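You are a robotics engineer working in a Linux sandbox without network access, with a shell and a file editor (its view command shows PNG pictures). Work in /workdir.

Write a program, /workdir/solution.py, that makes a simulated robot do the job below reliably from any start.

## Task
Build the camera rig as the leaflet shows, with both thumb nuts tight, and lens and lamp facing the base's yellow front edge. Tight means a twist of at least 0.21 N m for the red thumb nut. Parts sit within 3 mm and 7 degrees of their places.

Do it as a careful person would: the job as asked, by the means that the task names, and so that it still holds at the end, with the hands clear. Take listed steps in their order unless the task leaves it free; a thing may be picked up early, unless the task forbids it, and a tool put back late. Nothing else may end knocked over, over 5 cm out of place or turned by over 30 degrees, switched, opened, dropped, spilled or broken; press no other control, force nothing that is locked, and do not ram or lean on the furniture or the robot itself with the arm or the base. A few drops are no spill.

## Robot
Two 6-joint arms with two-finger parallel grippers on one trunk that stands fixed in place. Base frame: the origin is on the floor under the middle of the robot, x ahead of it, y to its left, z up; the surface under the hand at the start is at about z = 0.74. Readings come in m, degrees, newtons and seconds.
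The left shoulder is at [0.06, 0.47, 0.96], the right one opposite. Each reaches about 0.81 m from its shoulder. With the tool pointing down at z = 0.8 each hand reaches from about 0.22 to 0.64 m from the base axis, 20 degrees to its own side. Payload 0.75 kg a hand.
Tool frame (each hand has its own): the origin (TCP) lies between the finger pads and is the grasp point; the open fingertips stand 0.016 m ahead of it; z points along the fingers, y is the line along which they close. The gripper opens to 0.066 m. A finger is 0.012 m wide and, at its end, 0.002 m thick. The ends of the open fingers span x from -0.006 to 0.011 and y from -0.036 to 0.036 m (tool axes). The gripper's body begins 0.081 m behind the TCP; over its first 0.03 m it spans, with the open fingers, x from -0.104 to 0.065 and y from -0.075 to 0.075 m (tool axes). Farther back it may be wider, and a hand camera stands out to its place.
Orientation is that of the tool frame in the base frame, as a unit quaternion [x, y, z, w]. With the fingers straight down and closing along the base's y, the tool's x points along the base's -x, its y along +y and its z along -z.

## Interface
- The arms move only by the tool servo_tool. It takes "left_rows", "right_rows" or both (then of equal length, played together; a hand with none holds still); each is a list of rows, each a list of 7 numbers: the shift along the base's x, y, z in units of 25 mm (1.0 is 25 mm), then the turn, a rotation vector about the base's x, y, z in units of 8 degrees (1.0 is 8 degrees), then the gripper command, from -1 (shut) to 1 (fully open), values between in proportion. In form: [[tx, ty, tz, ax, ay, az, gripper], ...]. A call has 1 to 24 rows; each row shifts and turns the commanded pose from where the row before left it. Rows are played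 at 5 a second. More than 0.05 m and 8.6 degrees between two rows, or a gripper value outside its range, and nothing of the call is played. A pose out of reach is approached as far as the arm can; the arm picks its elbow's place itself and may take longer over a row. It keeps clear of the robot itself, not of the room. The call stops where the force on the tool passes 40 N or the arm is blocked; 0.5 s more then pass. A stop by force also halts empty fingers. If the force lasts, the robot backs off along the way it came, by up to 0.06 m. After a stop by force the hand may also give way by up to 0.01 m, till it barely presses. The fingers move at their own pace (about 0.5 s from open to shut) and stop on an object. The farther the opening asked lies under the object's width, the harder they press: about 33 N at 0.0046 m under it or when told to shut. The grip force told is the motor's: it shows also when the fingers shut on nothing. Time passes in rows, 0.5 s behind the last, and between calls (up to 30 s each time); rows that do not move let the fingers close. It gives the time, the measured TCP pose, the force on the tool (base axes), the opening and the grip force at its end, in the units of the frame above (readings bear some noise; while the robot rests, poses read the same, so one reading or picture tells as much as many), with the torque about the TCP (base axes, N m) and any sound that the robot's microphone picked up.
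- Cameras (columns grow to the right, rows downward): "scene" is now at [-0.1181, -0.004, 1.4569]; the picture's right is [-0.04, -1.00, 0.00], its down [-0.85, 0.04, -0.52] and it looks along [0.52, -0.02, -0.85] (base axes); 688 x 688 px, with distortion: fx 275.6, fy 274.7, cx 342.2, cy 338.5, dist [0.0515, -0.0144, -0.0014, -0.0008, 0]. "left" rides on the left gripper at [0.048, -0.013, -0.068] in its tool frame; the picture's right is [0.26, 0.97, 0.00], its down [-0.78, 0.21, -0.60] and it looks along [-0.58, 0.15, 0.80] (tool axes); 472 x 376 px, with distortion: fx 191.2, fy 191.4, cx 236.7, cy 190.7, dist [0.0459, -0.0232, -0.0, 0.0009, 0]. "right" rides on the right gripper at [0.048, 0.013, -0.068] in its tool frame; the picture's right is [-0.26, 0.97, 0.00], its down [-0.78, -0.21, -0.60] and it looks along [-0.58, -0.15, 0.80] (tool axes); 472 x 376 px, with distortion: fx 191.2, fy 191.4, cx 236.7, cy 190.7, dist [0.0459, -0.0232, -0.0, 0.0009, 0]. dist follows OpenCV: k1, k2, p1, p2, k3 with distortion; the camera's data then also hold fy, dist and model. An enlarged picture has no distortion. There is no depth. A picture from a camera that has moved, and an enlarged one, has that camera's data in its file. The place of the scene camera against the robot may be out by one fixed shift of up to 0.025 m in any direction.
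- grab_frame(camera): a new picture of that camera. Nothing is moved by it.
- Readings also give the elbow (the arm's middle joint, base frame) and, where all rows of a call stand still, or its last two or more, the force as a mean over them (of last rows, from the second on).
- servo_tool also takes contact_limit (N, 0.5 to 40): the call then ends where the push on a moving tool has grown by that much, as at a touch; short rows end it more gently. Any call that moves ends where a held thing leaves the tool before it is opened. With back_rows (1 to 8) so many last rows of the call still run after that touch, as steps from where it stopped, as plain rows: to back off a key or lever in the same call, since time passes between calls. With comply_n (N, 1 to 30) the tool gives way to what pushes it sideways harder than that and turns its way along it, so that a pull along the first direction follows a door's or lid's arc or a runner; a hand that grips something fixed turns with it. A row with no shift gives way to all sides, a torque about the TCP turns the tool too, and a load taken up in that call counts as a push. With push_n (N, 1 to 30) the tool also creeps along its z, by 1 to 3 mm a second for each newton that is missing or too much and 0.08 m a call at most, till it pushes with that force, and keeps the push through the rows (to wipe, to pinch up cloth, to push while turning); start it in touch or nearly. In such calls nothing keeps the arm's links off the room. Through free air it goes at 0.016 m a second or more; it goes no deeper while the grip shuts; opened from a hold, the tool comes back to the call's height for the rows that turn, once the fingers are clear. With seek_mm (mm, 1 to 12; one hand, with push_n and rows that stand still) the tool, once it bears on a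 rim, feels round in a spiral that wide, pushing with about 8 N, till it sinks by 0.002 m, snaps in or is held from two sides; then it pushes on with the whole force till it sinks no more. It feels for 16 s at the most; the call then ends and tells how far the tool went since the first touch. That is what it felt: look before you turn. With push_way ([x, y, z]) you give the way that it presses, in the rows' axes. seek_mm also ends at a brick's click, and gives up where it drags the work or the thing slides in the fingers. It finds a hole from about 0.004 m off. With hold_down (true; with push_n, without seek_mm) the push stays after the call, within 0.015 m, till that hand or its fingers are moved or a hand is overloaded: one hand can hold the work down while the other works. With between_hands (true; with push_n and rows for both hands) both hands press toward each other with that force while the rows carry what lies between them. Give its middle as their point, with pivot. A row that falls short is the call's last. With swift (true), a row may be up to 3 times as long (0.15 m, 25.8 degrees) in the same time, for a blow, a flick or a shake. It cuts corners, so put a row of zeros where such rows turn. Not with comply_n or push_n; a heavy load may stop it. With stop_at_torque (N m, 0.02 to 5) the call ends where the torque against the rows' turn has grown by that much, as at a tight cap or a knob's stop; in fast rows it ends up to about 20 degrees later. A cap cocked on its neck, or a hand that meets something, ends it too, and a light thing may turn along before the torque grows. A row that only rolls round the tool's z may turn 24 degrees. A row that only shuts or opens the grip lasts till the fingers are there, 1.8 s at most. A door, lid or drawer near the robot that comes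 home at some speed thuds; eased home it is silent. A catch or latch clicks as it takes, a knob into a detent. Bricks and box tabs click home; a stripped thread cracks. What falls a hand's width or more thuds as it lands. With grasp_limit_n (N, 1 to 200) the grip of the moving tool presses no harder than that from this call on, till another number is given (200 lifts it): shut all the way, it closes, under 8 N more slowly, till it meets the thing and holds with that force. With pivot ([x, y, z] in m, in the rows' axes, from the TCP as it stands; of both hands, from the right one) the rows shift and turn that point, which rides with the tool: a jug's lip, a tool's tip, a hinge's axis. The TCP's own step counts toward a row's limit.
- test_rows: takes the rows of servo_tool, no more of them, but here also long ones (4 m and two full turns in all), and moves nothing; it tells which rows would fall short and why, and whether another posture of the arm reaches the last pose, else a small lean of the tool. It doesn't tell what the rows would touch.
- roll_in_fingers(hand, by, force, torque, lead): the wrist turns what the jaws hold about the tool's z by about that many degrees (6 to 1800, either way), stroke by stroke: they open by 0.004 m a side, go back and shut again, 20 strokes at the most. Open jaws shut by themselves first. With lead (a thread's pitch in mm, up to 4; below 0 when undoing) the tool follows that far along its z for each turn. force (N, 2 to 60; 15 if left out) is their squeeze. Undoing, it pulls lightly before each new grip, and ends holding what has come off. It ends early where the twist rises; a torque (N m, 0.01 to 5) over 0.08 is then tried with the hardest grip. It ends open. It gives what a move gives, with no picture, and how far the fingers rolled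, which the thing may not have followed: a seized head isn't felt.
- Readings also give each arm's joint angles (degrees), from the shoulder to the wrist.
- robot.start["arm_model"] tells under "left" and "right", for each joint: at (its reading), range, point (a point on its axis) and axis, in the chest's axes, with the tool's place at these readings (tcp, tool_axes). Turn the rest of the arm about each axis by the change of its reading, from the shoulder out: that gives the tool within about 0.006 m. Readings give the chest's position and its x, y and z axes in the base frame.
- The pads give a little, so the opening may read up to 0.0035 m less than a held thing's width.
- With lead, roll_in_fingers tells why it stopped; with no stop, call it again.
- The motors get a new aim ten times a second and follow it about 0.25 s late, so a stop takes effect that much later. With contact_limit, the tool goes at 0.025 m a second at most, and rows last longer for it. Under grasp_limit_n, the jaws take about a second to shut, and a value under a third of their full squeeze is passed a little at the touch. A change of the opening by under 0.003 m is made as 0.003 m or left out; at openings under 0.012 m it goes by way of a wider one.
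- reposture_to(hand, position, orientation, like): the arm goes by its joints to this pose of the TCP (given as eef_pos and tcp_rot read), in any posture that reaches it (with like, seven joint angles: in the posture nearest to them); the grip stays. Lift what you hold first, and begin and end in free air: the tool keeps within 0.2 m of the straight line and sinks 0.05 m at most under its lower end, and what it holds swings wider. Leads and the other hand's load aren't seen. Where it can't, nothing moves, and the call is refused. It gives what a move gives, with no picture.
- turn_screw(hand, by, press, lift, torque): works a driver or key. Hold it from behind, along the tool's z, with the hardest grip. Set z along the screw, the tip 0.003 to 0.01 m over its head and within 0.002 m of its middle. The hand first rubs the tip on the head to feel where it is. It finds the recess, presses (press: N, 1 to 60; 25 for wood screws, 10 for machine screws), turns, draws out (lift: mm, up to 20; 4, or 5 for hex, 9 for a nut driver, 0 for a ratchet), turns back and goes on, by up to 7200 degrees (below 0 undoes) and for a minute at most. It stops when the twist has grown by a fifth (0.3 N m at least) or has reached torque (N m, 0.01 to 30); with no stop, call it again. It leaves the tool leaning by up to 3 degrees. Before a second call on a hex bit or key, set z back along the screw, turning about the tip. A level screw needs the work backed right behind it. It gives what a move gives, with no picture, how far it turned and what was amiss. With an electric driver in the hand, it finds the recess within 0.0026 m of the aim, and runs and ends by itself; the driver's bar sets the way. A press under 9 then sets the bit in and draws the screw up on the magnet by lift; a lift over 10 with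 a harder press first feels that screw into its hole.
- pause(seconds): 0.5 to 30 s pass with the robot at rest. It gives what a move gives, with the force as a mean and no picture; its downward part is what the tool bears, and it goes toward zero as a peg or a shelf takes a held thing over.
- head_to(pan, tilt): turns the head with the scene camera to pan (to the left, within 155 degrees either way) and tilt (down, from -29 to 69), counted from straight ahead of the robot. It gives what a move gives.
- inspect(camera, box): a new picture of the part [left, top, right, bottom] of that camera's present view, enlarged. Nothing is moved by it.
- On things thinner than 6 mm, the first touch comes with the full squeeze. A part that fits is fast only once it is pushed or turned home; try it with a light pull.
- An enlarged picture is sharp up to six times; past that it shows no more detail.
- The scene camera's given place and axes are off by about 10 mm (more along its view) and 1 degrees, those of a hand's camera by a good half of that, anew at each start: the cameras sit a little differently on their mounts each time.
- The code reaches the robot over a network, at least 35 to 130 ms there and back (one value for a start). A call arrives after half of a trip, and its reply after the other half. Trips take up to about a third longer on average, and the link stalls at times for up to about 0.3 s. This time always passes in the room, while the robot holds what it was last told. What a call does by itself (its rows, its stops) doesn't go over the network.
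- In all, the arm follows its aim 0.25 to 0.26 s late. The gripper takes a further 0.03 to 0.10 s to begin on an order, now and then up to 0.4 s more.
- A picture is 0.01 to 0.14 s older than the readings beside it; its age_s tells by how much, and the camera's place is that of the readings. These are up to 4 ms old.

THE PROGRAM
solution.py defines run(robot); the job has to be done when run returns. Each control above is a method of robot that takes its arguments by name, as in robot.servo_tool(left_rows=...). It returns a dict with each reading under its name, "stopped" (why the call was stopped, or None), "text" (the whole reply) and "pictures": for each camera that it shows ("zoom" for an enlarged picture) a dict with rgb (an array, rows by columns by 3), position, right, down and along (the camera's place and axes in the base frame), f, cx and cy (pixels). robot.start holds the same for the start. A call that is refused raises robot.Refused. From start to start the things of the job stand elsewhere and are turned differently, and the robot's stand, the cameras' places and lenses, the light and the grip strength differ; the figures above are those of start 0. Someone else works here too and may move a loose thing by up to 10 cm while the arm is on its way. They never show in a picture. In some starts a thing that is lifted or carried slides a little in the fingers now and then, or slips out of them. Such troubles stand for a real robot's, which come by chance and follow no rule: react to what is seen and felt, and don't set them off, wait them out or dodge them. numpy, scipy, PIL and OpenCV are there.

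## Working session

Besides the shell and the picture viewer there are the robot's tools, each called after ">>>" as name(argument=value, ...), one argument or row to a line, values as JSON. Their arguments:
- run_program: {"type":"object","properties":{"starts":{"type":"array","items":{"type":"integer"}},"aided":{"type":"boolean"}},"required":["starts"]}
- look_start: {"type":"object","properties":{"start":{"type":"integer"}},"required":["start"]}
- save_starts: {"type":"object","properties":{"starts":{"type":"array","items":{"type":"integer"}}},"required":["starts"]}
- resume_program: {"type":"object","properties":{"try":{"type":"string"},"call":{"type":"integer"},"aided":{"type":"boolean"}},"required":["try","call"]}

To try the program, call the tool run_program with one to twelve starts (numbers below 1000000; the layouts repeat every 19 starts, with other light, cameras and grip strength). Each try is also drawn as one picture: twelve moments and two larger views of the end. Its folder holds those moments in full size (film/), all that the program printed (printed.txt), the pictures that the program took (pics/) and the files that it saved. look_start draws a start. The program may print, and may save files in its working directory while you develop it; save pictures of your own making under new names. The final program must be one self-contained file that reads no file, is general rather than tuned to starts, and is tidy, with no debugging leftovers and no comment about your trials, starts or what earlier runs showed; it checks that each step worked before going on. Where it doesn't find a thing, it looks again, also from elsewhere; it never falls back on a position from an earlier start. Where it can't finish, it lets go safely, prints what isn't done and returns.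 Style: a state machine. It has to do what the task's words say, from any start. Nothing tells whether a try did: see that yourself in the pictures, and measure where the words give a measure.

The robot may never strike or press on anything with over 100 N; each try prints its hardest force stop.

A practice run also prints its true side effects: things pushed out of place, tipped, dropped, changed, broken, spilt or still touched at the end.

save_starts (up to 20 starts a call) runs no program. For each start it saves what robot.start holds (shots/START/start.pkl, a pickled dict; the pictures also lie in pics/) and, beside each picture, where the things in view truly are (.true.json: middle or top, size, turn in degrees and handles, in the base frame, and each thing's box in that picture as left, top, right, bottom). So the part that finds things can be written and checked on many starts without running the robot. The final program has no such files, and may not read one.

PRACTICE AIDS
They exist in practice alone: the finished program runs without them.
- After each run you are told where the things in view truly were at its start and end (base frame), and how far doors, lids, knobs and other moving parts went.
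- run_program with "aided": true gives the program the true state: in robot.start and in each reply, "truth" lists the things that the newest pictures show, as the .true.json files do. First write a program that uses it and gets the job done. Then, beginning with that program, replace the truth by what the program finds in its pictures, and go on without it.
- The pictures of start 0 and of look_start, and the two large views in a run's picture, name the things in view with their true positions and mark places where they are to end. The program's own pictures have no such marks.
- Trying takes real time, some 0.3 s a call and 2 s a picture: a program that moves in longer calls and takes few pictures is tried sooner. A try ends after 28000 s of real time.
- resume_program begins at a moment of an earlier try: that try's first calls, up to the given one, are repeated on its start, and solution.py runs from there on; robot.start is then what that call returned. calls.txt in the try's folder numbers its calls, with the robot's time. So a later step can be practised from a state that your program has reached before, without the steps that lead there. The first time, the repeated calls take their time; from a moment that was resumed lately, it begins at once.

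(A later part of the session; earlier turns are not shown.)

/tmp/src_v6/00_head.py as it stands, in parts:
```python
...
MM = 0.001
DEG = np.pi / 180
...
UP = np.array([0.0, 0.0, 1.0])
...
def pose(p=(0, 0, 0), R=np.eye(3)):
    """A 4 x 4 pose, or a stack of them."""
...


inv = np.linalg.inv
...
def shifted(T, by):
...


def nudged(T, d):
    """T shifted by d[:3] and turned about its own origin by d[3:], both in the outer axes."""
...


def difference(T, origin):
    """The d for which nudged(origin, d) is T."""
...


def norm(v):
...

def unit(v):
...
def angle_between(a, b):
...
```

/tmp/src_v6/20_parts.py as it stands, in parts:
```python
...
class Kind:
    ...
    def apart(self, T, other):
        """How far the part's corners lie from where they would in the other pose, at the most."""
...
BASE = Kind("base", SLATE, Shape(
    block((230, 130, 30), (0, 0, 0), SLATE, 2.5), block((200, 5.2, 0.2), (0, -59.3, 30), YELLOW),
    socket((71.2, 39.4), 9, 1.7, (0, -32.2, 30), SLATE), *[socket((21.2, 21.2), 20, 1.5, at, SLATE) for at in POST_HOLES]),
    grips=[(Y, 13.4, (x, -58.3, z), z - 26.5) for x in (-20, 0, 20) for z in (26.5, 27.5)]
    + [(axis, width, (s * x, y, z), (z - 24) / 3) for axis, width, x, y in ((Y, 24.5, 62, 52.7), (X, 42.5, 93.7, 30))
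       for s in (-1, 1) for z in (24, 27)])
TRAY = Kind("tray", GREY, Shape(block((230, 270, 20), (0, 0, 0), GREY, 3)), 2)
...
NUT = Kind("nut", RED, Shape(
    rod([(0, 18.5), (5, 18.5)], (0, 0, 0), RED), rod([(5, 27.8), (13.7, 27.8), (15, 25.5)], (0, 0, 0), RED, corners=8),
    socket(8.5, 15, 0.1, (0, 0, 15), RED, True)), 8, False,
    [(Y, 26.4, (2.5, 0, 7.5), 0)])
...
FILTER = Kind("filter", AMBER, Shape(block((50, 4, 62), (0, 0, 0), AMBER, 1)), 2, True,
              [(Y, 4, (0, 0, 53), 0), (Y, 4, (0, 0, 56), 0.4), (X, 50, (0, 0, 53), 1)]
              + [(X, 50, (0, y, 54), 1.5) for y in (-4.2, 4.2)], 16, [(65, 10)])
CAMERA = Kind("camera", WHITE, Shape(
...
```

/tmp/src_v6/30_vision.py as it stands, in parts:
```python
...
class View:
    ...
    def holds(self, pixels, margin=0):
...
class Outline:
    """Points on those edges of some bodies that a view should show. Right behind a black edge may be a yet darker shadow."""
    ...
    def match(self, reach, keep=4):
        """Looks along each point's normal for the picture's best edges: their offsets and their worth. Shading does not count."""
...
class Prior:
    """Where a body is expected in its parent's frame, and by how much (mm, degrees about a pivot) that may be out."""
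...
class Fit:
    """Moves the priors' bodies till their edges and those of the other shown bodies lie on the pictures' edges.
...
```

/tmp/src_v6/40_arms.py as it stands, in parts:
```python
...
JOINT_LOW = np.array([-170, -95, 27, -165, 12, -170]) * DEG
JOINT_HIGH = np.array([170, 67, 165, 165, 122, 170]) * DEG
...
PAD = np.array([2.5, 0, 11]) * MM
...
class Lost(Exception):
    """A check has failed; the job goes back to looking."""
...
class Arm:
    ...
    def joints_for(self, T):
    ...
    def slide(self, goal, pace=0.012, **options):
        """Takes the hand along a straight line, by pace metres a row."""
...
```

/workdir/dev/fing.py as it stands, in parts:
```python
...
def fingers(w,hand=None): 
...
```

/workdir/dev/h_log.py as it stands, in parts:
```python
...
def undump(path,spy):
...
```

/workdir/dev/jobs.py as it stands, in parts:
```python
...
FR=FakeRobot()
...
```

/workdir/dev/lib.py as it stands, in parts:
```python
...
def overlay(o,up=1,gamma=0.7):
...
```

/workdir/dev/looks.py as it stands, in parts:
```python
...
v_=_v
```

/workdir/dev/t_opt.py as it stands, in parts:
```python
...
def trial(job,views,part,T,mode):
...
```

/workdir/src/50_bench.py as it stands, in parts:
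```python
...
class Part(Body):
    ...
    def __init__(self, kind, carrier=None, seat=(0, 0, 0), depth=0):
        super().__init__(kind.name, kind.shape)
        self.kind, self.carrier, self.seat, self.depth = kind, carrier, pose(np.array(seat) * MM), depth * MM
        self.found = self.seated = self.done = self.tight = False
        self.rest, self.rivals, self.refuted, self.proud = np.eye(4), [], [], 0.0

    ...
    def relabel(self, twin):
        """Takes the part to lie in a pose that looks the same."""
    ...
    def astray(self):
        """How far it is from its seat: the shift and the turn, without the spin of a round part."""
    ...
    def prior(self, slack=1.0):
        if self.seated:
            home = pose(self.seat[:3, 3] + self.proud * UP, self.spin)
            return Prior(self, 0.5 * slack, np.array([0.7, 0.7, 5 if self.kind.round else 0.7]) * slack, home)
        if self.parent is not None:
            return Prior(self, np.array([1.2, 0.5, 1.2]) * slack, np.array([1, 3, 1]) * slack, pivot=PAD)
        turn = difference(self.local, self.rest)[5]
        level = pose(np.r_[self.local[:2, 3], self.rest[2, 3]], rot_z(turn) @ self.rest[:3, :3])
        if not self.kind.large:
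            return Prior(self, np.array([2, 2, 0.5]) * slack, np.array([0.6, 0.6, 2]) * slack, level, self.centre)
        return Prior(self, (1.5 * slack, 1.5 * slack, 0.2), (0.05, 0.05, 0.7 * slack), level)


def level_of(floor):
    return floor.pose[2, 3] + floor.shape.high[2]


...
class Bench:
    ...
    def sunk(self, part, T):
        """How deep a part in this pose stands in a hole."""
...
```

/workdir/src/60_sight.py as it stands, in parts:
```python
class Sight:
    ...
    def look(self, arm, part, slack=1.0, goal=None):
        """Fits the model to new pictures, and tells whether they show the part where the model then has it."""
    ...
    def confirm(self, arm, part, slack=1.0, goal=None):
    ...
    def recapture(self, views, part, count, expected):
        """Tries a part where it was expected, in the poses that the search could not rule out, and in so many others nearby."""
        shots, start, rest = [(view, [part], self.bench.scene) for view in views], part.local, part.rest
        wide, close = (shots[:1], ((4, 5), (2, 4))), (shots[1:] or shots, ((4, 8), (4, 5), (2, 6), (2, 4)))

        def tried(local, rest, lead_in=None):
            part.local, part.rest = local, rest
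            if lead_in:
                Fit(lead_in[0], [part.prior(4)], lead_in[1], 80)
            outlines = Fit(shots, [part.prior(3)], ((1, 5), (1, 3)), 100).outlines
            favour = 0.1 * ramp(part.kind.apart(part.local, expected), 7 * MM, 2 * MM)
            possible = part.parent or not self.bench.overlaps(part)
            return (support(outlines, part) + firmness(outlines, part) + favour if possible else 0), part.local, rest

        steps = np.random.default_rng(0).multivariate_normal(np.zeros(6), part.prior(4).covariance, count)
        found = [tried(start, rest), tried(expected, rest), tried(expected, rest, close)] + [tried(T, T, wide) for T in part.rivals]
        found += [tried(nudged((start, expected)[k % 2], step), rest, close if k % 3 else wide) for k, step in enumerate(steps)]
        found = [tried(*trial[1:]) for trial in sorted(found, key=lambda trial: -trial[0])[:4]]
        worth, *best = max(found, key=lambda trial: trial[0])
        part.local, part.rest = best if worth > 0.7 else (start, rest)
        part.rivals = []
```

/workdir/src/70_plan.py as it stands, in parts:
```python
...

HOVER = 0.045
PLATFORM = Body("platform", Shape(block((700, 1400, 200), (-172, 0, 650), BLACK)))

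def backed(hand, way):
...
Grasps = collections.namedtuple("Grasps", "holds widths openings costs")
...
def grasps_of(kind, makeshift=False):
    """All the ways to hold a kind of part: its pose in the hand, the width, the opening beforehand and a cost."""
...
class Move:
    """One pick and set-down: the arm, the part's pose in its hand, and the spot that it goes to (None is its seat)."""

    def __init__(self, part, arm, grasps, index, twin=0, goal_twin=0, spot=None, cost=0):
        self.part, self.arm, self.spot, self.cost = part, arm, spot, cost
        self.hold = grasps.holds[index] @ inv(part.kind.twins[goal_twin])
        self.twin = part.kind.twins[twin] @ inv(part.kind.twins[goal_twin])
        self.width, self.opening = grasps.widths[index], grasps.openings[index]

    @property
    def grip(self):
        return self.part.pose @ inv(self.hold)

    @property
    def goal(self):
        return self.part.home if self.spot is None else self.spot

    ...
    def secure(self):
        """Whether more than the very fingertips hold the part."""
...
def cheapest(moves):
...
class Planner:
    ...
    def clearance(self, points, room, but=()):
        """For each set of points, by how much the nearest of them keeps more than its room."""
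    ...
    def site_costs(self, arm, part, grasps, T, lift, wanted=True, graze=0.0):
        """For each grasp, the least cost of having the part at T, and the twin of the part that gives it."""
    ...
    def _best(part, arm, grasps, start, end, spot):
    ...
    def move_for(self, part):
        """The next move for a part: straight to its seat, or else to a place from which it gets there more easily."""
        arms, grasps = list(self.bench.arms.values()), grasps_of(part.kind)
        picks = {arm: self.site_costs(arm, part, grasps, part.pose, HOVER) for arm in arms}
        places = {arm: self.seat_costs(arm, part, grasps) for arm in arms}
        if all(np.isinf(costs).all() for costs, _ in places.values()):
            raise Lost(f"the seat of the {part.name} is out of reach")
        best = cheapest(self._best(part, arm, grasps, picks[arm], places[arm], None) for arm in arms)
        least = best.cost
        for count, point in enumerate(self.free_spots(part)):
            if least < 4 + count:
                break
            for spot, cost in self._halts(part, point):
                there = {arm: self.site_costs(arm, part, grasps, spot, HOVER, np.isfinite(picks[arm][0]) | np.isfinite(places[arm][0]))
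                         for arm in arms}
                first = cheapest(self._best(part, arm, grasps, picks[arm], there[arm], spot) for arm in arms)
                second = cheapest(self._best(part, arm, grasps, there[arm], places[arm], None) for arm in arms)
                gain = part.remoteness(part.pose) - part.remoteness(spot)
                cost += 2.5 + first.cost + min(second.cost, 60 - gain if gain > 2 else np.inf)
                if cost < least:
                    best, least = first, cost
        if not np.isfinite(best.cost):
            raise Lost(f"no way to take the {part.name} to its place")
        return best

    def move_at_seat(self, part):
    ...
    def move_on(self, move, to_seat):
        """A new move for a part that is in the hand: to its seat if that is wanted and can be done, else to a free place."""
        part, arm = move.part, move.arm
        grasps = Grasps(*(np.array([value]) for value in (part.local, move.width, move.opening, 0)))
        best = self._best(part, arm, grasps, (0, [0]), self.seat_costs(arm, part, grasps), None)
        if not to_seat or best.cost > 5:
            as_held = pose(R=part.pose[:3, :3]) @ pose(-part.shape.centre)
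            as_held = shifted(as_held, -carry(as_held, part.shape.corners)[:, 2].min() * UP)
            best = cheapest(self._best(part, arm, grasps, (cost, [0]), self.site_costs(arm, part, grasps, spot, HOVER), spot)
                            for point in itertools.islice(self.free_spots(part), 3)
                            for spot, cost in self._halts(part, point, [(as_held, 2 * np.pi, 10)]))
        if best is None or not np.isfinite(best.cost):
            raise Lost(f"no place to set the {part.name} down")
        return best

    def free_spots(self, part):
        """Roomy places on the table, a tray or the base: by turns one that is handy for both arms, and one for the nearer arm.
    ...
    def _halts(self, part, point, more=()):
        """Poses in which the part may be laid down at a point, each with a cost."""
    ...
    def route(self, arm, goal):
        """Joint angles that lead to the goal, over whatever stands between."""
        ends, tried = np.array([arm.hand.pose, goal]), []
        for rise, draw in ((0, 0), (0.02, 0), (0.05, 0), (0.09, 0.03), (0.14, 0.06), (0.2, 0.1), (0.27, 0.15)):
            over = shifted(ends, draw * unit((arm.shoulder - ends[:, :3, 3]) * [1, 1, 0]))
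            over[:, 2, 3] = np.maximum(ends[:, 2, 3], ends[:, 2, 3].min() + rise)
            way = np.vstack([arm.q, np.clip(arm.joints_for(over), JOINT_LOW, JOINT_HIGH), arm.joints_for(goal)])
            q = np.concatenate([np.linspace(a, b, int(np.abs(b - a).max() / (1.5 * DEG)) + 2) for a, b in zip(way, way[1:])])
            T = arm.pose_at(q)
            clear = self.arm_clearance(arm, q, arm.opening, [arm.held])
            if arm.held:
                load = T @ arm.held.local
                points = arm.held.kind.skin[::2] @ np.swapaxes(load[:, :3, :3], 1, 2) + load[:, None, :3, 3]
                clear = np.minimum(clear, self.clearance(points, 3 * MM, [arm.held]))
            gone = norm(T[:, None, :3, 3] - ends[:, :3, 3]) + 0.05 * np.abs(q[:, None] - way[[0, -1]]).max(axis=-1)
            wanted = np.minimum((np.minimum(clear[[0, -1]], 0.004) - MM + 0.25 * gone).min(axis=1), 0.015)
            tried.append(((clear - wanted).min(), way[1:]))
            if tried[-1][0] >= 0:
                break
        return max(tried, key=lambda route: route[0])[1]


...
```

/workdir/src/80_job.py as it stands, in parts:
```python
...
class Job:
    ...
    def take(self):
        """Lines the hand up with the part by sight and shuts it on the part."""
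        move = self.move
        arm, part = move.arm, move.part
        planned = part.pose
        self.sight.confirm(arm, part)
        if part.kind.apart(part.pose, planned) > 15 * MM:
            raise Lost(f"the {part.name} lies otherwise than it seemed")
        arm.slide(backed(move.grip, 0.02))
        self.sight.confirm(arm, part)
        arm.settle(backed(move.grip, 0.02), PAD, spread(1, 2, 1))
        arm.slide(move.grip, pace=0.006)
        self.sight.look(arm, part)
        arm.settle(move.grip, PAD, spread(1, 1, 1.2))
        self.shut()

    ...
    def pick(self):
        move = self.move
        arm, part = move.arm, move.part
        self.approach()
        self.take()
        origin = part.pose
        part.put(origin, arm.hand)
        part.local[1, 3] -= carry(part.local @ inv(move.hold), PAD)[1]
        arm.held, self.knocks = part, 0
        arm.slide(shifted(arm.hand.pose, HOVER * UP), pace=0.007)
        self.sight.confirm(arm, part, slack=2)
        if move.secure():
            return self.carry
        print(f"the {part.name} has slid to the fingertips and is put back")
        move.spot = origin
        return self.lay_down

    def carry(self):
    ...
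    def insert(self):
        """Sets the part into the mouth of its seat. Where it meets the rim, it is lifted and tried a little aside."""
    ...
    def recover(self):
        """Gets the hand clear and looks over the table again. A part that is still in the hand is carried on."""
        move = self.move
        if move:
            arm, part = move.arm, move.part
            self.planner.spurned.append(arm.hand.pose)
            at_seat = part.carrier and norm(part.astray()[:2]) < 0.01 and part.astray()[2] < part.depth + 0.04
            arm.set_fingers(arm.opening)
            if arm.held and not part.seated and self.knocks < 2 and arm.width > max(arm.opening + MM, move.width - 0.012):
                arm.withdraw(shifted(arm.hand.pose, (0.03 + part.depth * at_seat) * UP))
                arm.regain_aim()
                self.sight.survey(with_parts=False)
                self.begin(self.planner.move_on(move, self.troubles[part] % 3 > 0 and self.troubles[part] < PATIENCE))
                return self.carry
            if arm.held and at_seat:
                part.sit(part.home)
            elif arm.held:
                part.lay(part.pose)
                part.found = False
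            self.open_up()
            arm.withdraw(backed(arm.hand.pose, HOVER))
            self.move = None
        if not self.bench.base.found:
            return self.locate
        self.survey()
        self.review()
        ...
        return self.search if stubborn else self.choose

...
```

```bash
cd /workdir; cat > /tmp/e1.py <<'E'
import sys; sys.path.insert(0,'/tmp'); from ed import sub
sub('70_plan.py','''HOVER = 0.045
''','''HOVER, GRAZE = 0.045, 0.004
''')
sub('70_plan.py','''    """One pick and set-down: the arm, the part's pose in its hand, and the spot that it goes to (None is its seat)."""

    def __init__(self, part, arm, grasps, index, twin=0, goal_twin=0, spot=None, cost=0):
        self.part, self.arm, self.spot, self.cost = part, arm, spot, cost
''','''    """One pick and set-down: the arm, the part's pose in its hand, and the spot that it goes to (None is its seat).

    Out of a tight corner the part is lifted by less than HOVER, and then drawn back along the fingers.
    """

    def __init__(self, part, arm, grasps, index, twin=0, goal_twin=0, spot=None, cost=0):
        self.part, self.arm, self.spot, self.cost, self.lift = part, arm, spot, cost, HOVER
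''')
sub('70_plan.py','''            raise Lost(f"the seat of the {part.name} is out of reach")
        best = cheapest(''','''            raise Lost(f"the seat of the {part.name} is out of reach")
        overhung = self.clearance(carry(part.pose, part.kind.skin)[None] + HOVER * UP, 0, [part]) < -2 * MM
        if overhung or all(np.isinf(costs).all() for costs, _ in picks.values()):
            return self.rescue(part)
        best = cheapest(''')
sub('70_plan.py','''        if not np.isfinite(best.cost):
            raise Lost(f"no way to take the {part.name} to its place")
        return best
''','''        return best if np.isfinite(best.cost) else self.rescue(part)

    def rescue(self, part):
        """A move for a part in a tight corner: any grip will do that gets it out to a free place."""
        grasps, lift, moves = grasps_of(part.kind, makeshift=True), 8 * MM + self.bench.sunk(part, part.pose), []
        skin = carry(part.pose, part.kind.skin[::2]) + lift * UP
        for arm in self.bench.arms.values():
            costs, twins = self.site_costs(arm, part, grasps, part.pose, lift, graze=GRAZE)
            few = np.argsort(costs + grasps.costs)[:60]
            ways = (part.pose @ part.kind.twins[twins[few]] @ inv(grasps.holds[few]))[:, None, :3, 2]
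            for way in (HOVER / 2, HOVER):
                costs[few] += 500 * np.maximum(-self.clearance(skin - way * ways, 0, [part]), 0)
            if np.isfinite(costs).any():
                moves += self._moves_aside(part, arm, Grasps(*(column[few] for column in grasps)), costs[few], twins[few])
        best = cheapest(moves)
        if best is None or not np.isfinite(best.cost):
            raise Lost(f"no way to take the {part.name} to its place")
        best.lift = lift
        return best
''')
sub('70_plan.py','''            as_held = pose(R=part.pose[:3, :3]) @ pose(-part.shape.centre)
            as_held = shifted(as_held, -carry(as_held, part.shape.corners)[:, 2].min() * UP)
            best = cheapest(self._best(part, arm, grasps, (cost, [0]), self.site_costs(arm, part, grasps, spot, HOVER), spot)
                            for point in itertools.islice(self.free_spots(part), 3)
                            for spot, cost in self._halts(part, point, [(as_held, 2 * np.pi, 10)]))
        if best is None or not np.isfinite(best.cost):
            raise Lost(f"no place to set the {part.name} down")
        return best
''','''            best = cheapest(self._moves_aside(part, arm, grasps, np.zeros(1), [0]))
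        if best is None or not np.isfinite(best.cost):
            raise Lost(f"no place to set the {part.name} down")
        return best

    def _moves_aside(self, part, arm, grasps, costs, twins):
        """Moves to free places; at need the part is set down there leaning as it does now."""
        as_now = pose(R=part.pose[:3, :3]) @ pose(-part.shape.centre)
        as_now = shifted(as_now, -carry(as_now, part.shape.corners)[:, 2].min() * UP)
        for point in itertools.islice(self.free_spots(part), 6 if part.kind is NUT else 3):
            for spot, cost in self._halts(part, point, [(as_now, 2 * np.pi, 10)]):
                there = self.site_costs(arm, part, grasps, spot, HOVER, np.isfinite(costs), GRAZE)
                yield self._best(part, arm, grasps, (costs + cost, twins), there, spot)
''')
sub('70_plan.py','''        """Joint angles that lead to the goal, over whatever stands between."""
        ends, tried = np.array([arm.hand.pose, goal]), []
        for rise, draw in ((0, 0), (0.02, 0), (0.05, 0), (0.09, 0.03), (0.14, 0.06), (0.2, 0.1), (0.27, 0.15)):
            over = shifted(ends, draw * unit((arm.shoulder - ends[:, :3, 3]) * [1, 1, 0]))
            over[:, 2, 3] = np.maximum(ends[:, 2, 3], ends[:, 2, 3].min() + rise)
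            way = np.vstack([arm.q, np.clip(arm.joints_for(over), JOINT_LOW, JOINT_HIGH), arm.joints_for(goal)])
''','''        """Joint angles that lead to the goal, over whatever stands between; at need the hand leaves and arrives along its fingers."""
        ends, tried = np.array([arm.hand.pose, goal]), []
        arches = (0, 0), (0.02, 0), (0.05, 0), (0.09, 0.03), (0.14, 0.06), (0.2, 0.1), (0.27, 0.15)
        for back, (rise, draw) in itertools.product((0, 0.05), arches):
            out = backed(ends, back)
            over = shifted(out, draw * unit((arm.shoulder - out[:, :3, 3]) * [1, 1, 0]))
            over[:, 2, 3] = np.maximum(out[:, 2, 3], out[:, 2, 3].min() + rise)
            between = np.clip(arm.joints_for(np.r_[out[:1], over, out[1:]] if back else over), JOINT_LOW, JOINT_HIGH)
            way = np.vstack([arm.q, between, arm.joints_for(goal)])
''')
sub('80_job.py','''        arm.slide(shifted(arm.hand.pose, HOVER * UP), pace=0.007)
        self.sight.confirm(arm, part, slack=2)
        if move.secure():
''','''        arm.slide(shifted(arm.hand.pose, move.lift * UP), pace=0.007)
        if move.lift < HOVER:
            arm.slide(backed(arm.hand.pose, HOVER), pace=0.007)
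        self.sight.confirm(arm, part, slack=2)
        if move.secure() or move.lift < HOVER:
''')
sub('80_job.py','''        if part.kind.apart(part.pose, planned) > 15 * MM:''','''        if part.kind.apart(part.pose, planned) > 15 * MM or angle_between(part.pose[2, :3], planned[2, :3]) > 10 * DEG:''')
sub('80_job.py','''norm(part.astray()[:2]) < 0.01 and''','''norm(part.astray()[:2]) < 0.02 and''')
sub('80_job.py','''        arm.held, self.knocks = part, 0
''','''        arm.held, part.handled, self.knocks = part, True, 0
''')
sub('50_bench.py','''        self.found = self.seated = self.done = self.tight = False''','''        self.found = self.handled = self.seated = self.done = self.tight = False''')
sub('50_bench.py','''        return Prior(self, (1.5 * slack, 1.5 * slack, 0.2), (0.05, 0.05, 0.7 * slack), level)
''','''        return Prior(self, (1.5 * slack, 1.5 * slack, 0.2), (0.05, 0.05, 0.7 * slack), level)

    def wide_prior(self):
        """For a part that may have slid far in the fingers, or may have fallen so that it leans on something."""
        return self.prior(12) if self.parent else Prior(self, 5, (15, 15, 6), pivot=self.centre)
''')
sub('60_sight.py','''        """Tries a part where it was expected, in the poses that the search could not rule out, and in so many others nearby."""
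        shots, start, rest = [(view, [part], self.bench.scene) for view in views], part.local, part.rest
        wide, close = (shots[:1], ((4, 5), (2, 4))), (shots[1:] or shots, ((4, 8), (4, 5), (2, 6), (2, 4)))

        def tried(local, rest, lead_in=None):
            part.local, part.rest = local, rest
            if lead_in:
                Fit(lead_in[0], [part.prior(4)], lead_in[1], 80)
''','''        """Tries a part where it was expected, in the poses that the search could not rule out, and in so many others nearby.

        If none of them suits a part that has been handled, it is tried farther off and leaning.
        """
        shots, start, rest = [(view, [part], self.bench.scene) for view in views], part.local, part.rest
        wide, close = (shots[:1], ((4, 5), (2, 4))), (shots[1:] or shots, ((4, 8), (4, 5), (2, 6), (2, 4)))

        def steps(prior, count):
            return enumerate(np.random.default_rng(0).multivariate_normal(np.zeros(6), prior.covariance, count))

        def best_of(trials):
            return max((tried(*trial[1:]) for trial in sorted(trials, key=lambda trial: -trial[0])[:4]), key=lambda trial: trial[0])

        def tried(local, rest, lead_in=None):
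            part.local, part.rest = local, rest
            if lead_in:
                Fit(lead_in[0], [part.wide_prior() if rest is None else part.prior(4)], lead_in[1], 80)
            part.rest = rest = part.local if rest is None else rest
''')
sub('60_sight.py','''        steps = np.random.default_rng(0).multivariate_normal(np.zeros(6), part.prior(4).covariance, count)
        found = [tried(start, rest), tried(expected, rest), tried(expected, rest, close)] + [tried(T, T, wide) for T in part.rivals]
        found += [tried(nudged((start, expected)[k % 2], step), rest, close if k % 3 else wide) for k, step in enumerate(steps)]
        found = [tried(*trial[1:]) for trial in sorted(found, key=lambda trial: -trial[0])[:4]]
        worth, *best = max(found, key=lambda trial: trial[0])
        part.local, part.rest = best if worth > 0.7 else (start, rest)
''','''        near, far = steps(part.prior(4), count), steps(part.wide_prior(), 5 * count)
        found = [tried(start, rest), tried(expected, rest), tried(expected, rest, close)] + [tried(T, T, wide) for T in part.rivals]
        best = best_of(found + [tried(nudged((start, expected)[k % 2], step), rest, close if k % 3 else wide) for k, step in near])
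        if count and best[0] < 0.95 and part.handled and not part.seated:
            other = best_of([tried(nudged(start, step), None, close if k % 3 else wide) for k, step in far])
            best = other if other[0] > max(best[0] + 0.2, 1) else best
        part.local, part.rest = best[1:] if best[0] > 0.7 else (start, rest)
''')
E
python3 /tmp/e1.py; cd dev; grep -n "^  L\|^\[" ../runs/026_start72/out.txt | awk '/#474/{p=1} p' | head -12; cat > t1.py <<'E'
from jobs import *
def fix(job):
    for p in job.bench.parts+job.bench.trays+[job.bench.base]: p.handled=p.kind not in (BASE,TRAY)
job,arm,views,part,a,k,truth=undump('/workdir/runs/026_start70/looks/098.pkl',FR); fix(job); ims=[]
job.sight.views=lambda *a: views; t=time.time(); T=part.local
print(job.sight.look(arm,part,2),v_(difference(part.local,T)*U),time.time()-t)
ims+=[overlay(Outline(v,[part],job.bench.scene).match(3)) for v in views]
job,arm,views,part,a,k,truth=undump('/workdir/runs/026_start70/looks/100.pkl',FR); fix(job)
job.sight.views=lambda *a: views; t=time.time(); T=part.local
print(job.sight.look(arm,part,2),v_(difference(part.local,T)*U),time.time()-t)
ims+=[overlay(Outline(v,[part],job.bench.scene).match(3)) for v in views[:2]]
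cv2.imwrite('../pics/a.png',np.hstack(ims)[:,:,::-1])
for run,ck in (('026_start70',362),('026_start71',700),('026_start72',462)):
    cks=sorted(int(os.path.basename(f)[:-4]) for f in glob.glob('/workdir/runs/%s/ck/*.pkl'%run)); ck=min(cks,key=lambda c:abs(c-ck))
    job,st=undump('/workdir/runs/%s/ck/%d.pkl'%(run,ck),FR); p=job.part; t=time.time(); m=job.planner.move_for(p); p.relabel(m.twin)
    print(p.name,m.arm.side,'w%.0f c%.1f lean%d>%d'%(m.width/MM,m.cost,angle_between(m.grip[:3,2],-UP)/DEG,angle_between((m.goal@inv(m.hold))[:3,2],-UP)/DEG),v_(carry(inv(m.hold),PAD)/MM),v_(m.spot[:3,3],2),'%.0fs'%(time.time()-t))
E
python3 t1.py
```

```text
283:[757 #474] search 
284:  L85 ag0.59 h1.4/0.2
285:  L86 ag0.57 h1.1/0.1
286:  L87 ag0.64 h0.3/0.1
287:  L88 ag0.67 h1.4/0.1
288:[788 #483] choose 
290:[788 #483] recover 
293:[803 #491] choose 
295:[803 #491] recover 
298:[803 #496] choose 
299:[803 #496] finish 
301:[812 #498] report 
True [-36.4 4.0 -10.4 -0.5 -0.8 7.6] 5.623458623886108
True [-36.7 3.9 -9.6 -1.5 -1.1 6.9] 7.762195825576782
nut left w26 c2.7 lean45>45 [0.0 2.5 7.5] [0.36 0.09 0.85] 14sTraceback (most recent call last):
  File "/workdir/dev/t1.py", line 15, in <module>
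    job,st=undump('/workdir/runs/%s/ck/%d.pkl'%(run,ck),FR); p=job.part; t=time.time(); m=job.planner.move_for(p); p.relabel(m.twin)
                                                                                          ~~~~~~~~~~~~~~~~~~~~^^^
  File "/workdir/src/70_plan.py", line 177, in move_for
    return self.rescue(part)
           ~~~~~~~~~~~^^^^^^
  File "/workdir/src/70_plan.py", line 208, in rescue
    raise Lost(f"no way to take the {part.name} to its place")
lib.Lost: no way to take the filter to its place
```

View /workdir/pics/a.png

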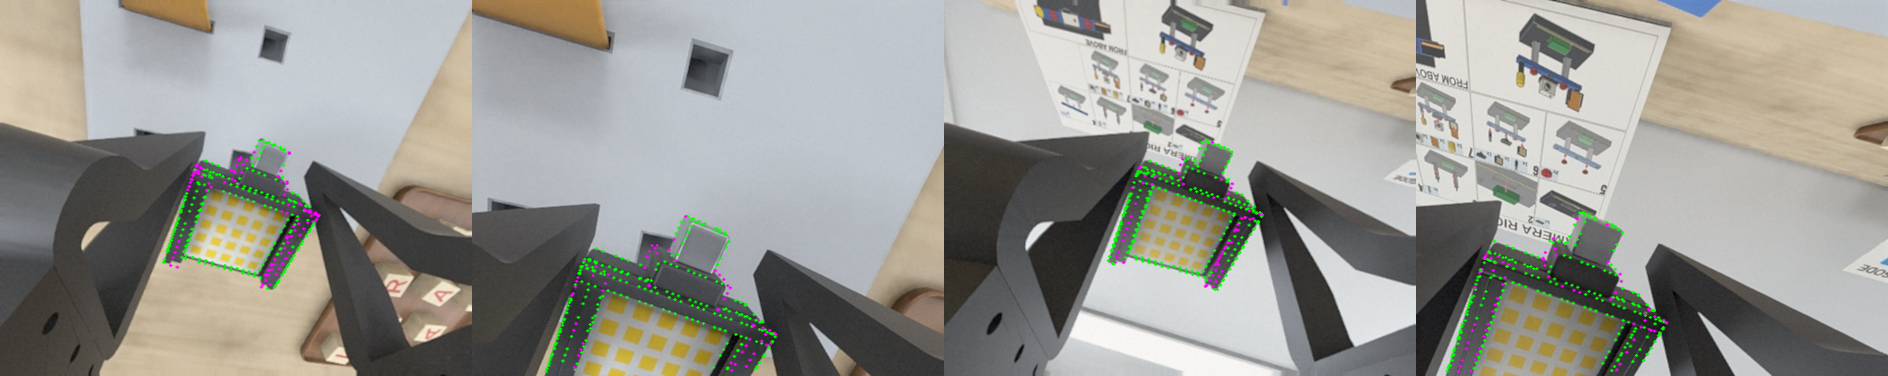

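```bash
cd /workdir; cat runs/0{17,2}*/out.txt | grep -oE "pick [a-z]+ (left|right) w[0-9]+" | awk '{print $2,$4}' | sort | uniq -c | tr '\n' ';'; echo; cat runs/0{17,2}*/out.txt | awk '/^\[/{ if ($3=="pick") k=$4" "$6; else k=""} /   grip/{if(k!="") {n[k]++; s[k]=s[k]" "$2; k=""}} END{for(k in n) print k, substr(s[k],1,90)}' | sort; cat > /tmp/e1.py <<'E'
import sys; sys.path.insert(0,'/tmp'); from ed import sub
sub('20_parts.py','''              [(Y, 4, (0, 0, 53), 0), (Y, 4, (0, 0, 56), 0.4), (X, 50, (0, 0, 53), 1)]
              + [(X, 50, (0, y, 54), 1.5) for y in (-4.2, 4.2)], 16, [(65, 10)])''','''              [(Y, 4, (0, 0, 53), 0), (Y, 4, (0, 0, 56), 0.4), (X, 50, (0, 0, 53), 1), (X, 50, (0, 4.2, 54), 1.5), (X, 50, (0, 4.2, 31), 2)]
              + [(Z, 62, (x, 4.2, 31), 3) for x in (0, 15)], 16, [(65, 10)])''')
E
python3 /tmp/e1.py; cd dev; sed -i '4,12d' t1.py; python3 t1.py
```

```text
     24 bar w28;      1 battery w24;     31 battery w38;      6 camera w28;     15 camera w56;     10 cradle w14;      1 cradle w24;     12 cradle w38;     10 cradle w4;     18 filter w4;      2 filter w50;     22 lamp w16;      2 lamp w58;     22 microphone w22;     61 nut w26;     52 post w20;     20 windscreen w32;
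bar w28  27.6 27.4 27.4 27.3 27.3 27.3 27.5 27.3 27.3 27.3 27.4 27.5 27.4 27.4 27.2 27.4 27.4 27.4
battery w24  23.5
battery w38  37.5 37.5 37.5 37.3 37.3 37.2 37.2 37.1 37.4 37.1 37.2 37.2 37.1 37.1 37.4 37.1 37.3 37.2
camera w28  27.4 27.2 27.4 27.2 27.2 27.2
camera w56  55.2 55.2 55.4 55.4 55.4 55.2 55.4 55.2 55.1 55.1 55.1 55.5 55.4 55.3 55.1
cradle w14  13.1 13.0 13.1 13.3 13.0 13.2 12.9 12.9 13.4 13.1
cradle w24  22.7
cradle w38  37.3 37.3 37.2 37.1 37.1 37.1 37.4 37.1 37.2 37.1 37.1 37.1
cradle w4  3.2 0.0 3.1 3.1 0.0 3.2 3.2 3.5 3.3
filter w4  2.8 2.8 2.6 2.6 2.6 2.6 2.7 2.5 2.5 2.9 2.6 2.5 2.8 2.7 2.9 2.8 2.6 2.7
filter w50  49.3 49.0
lamp w16  15.2 15.2 15.0 15.1 15.1 15.4 15.2 15.2 15.1 15.1 15.1 15.0 15.1 15.2 15.1 15.2 15.2 15.4
lamp w58  54.4 56.9
microphone w22  20.7 20.7 20.5 20.3 20.6 20.5 20.7 20.5 20.5 20.6 20.5 20.3 20.4 20.5 20.5 20.5 20.8 20.5
nut w26  25.5 25.5 25.5 25.5 25.5 25.4 25.4 25.3 25.3 25.3 25.5 25.5 25.5 25.5 25.5 25.5 25.6 25.6
post w20  19.1 19.3 19.1 19.1 19.1 19.1 19.1 19.1 19.0 19.0 19.1 19.1 19.2 19.2 19.1 19.1 19.2 19.2
windscreen w32  30.4 30.6 30.4 31.0 30.4 30.0 30.7 31.0 31.0 30.2 30.2 30.8 30.6 30.6 31.2 30.4 30.1 30.8
nut left w26 c2.7 lean45>45 [0.0 2.5 7.5] [0.36 0.09 0.85] 21s
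filter left w62 c3.7 lean0>0 [0.0 -4.2 31.0] [0.45 0.35 0.74] 41s
bar left w28 c4.9 lean15>15 [63.0 0.0 10.0] [0.32 0.02 0.74] 3s
```

```bash
cd /workdir && wc -l src/*.py && ls dev runs | head -100 && cat build.sh
```

```text
   105 src/00_head.py
   163 src/10_shapes.py
   107 src/20_parts.py
   331 src/30_vision.py
   306 src/40_arms.py
    65 src/45_cameras.py
   320 src/50_bench.py
   165 src/60_sight.py
   398 src/70_plan.py
   453 src/80_job.py
  2413 total
dev:
an1.py
an2.py
an_rep.py
basic.py
brief.sh
cache
cams11.pkl
cams9.pkl
drops.sh
err1.py
fing.py
h_col2.py
h_collect.py
h_drop.py
h_e1.py
h_e2.py
h_log.py
h_rep.py
h_x.py
jobs.py
lib.py
looks.py
meas.pkl
meas1.py
meas2.py
mont.py
params.py
plot.py
reg.sh
sets.py
show.py
showm.py
sim.sh
t1.py
t_cover.py
t_cr.py
t_find.py
t_firm.py
t_grasp.py
t_hand.py
t_height.py
t_k.py
t_look.py
t_opt.py
t_opt2.py
t_parts.py
t_plan.py
t_plays.py
t_recap.py
t_reg.py
t_reg2.py
t_seek.py
t_shape.py
t_show.py
t_sim.py
t_slips.py
t_str.py
t_survey.py

runs:
002_start0
003_start0
003_start1
003_start2
003_start3
004_start1
004_start2
005_start11
005_start9
006_start2
007_start2
008_start0
008_start3
009_start11
009_start9
010_start20
010_start21
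010_start22
010_start25
010_start26
010_start27
010_start29
010_start31
010_start33
010_start34
010_start35
010_start37
011_start26
011_start31
012_start26
012_start31
013_start31
014_start31
015_start31
016_start31
017_start22
017_start26
018_start38
018_start39
#!/bin/sh
# build.sh [dev file...] : concatenates src and optional dev hooks into solution.py
cd /workdir; cat src/*.py "$@" > solution.py; python3 -m py_compile solution.py && wc -l solution.py
```

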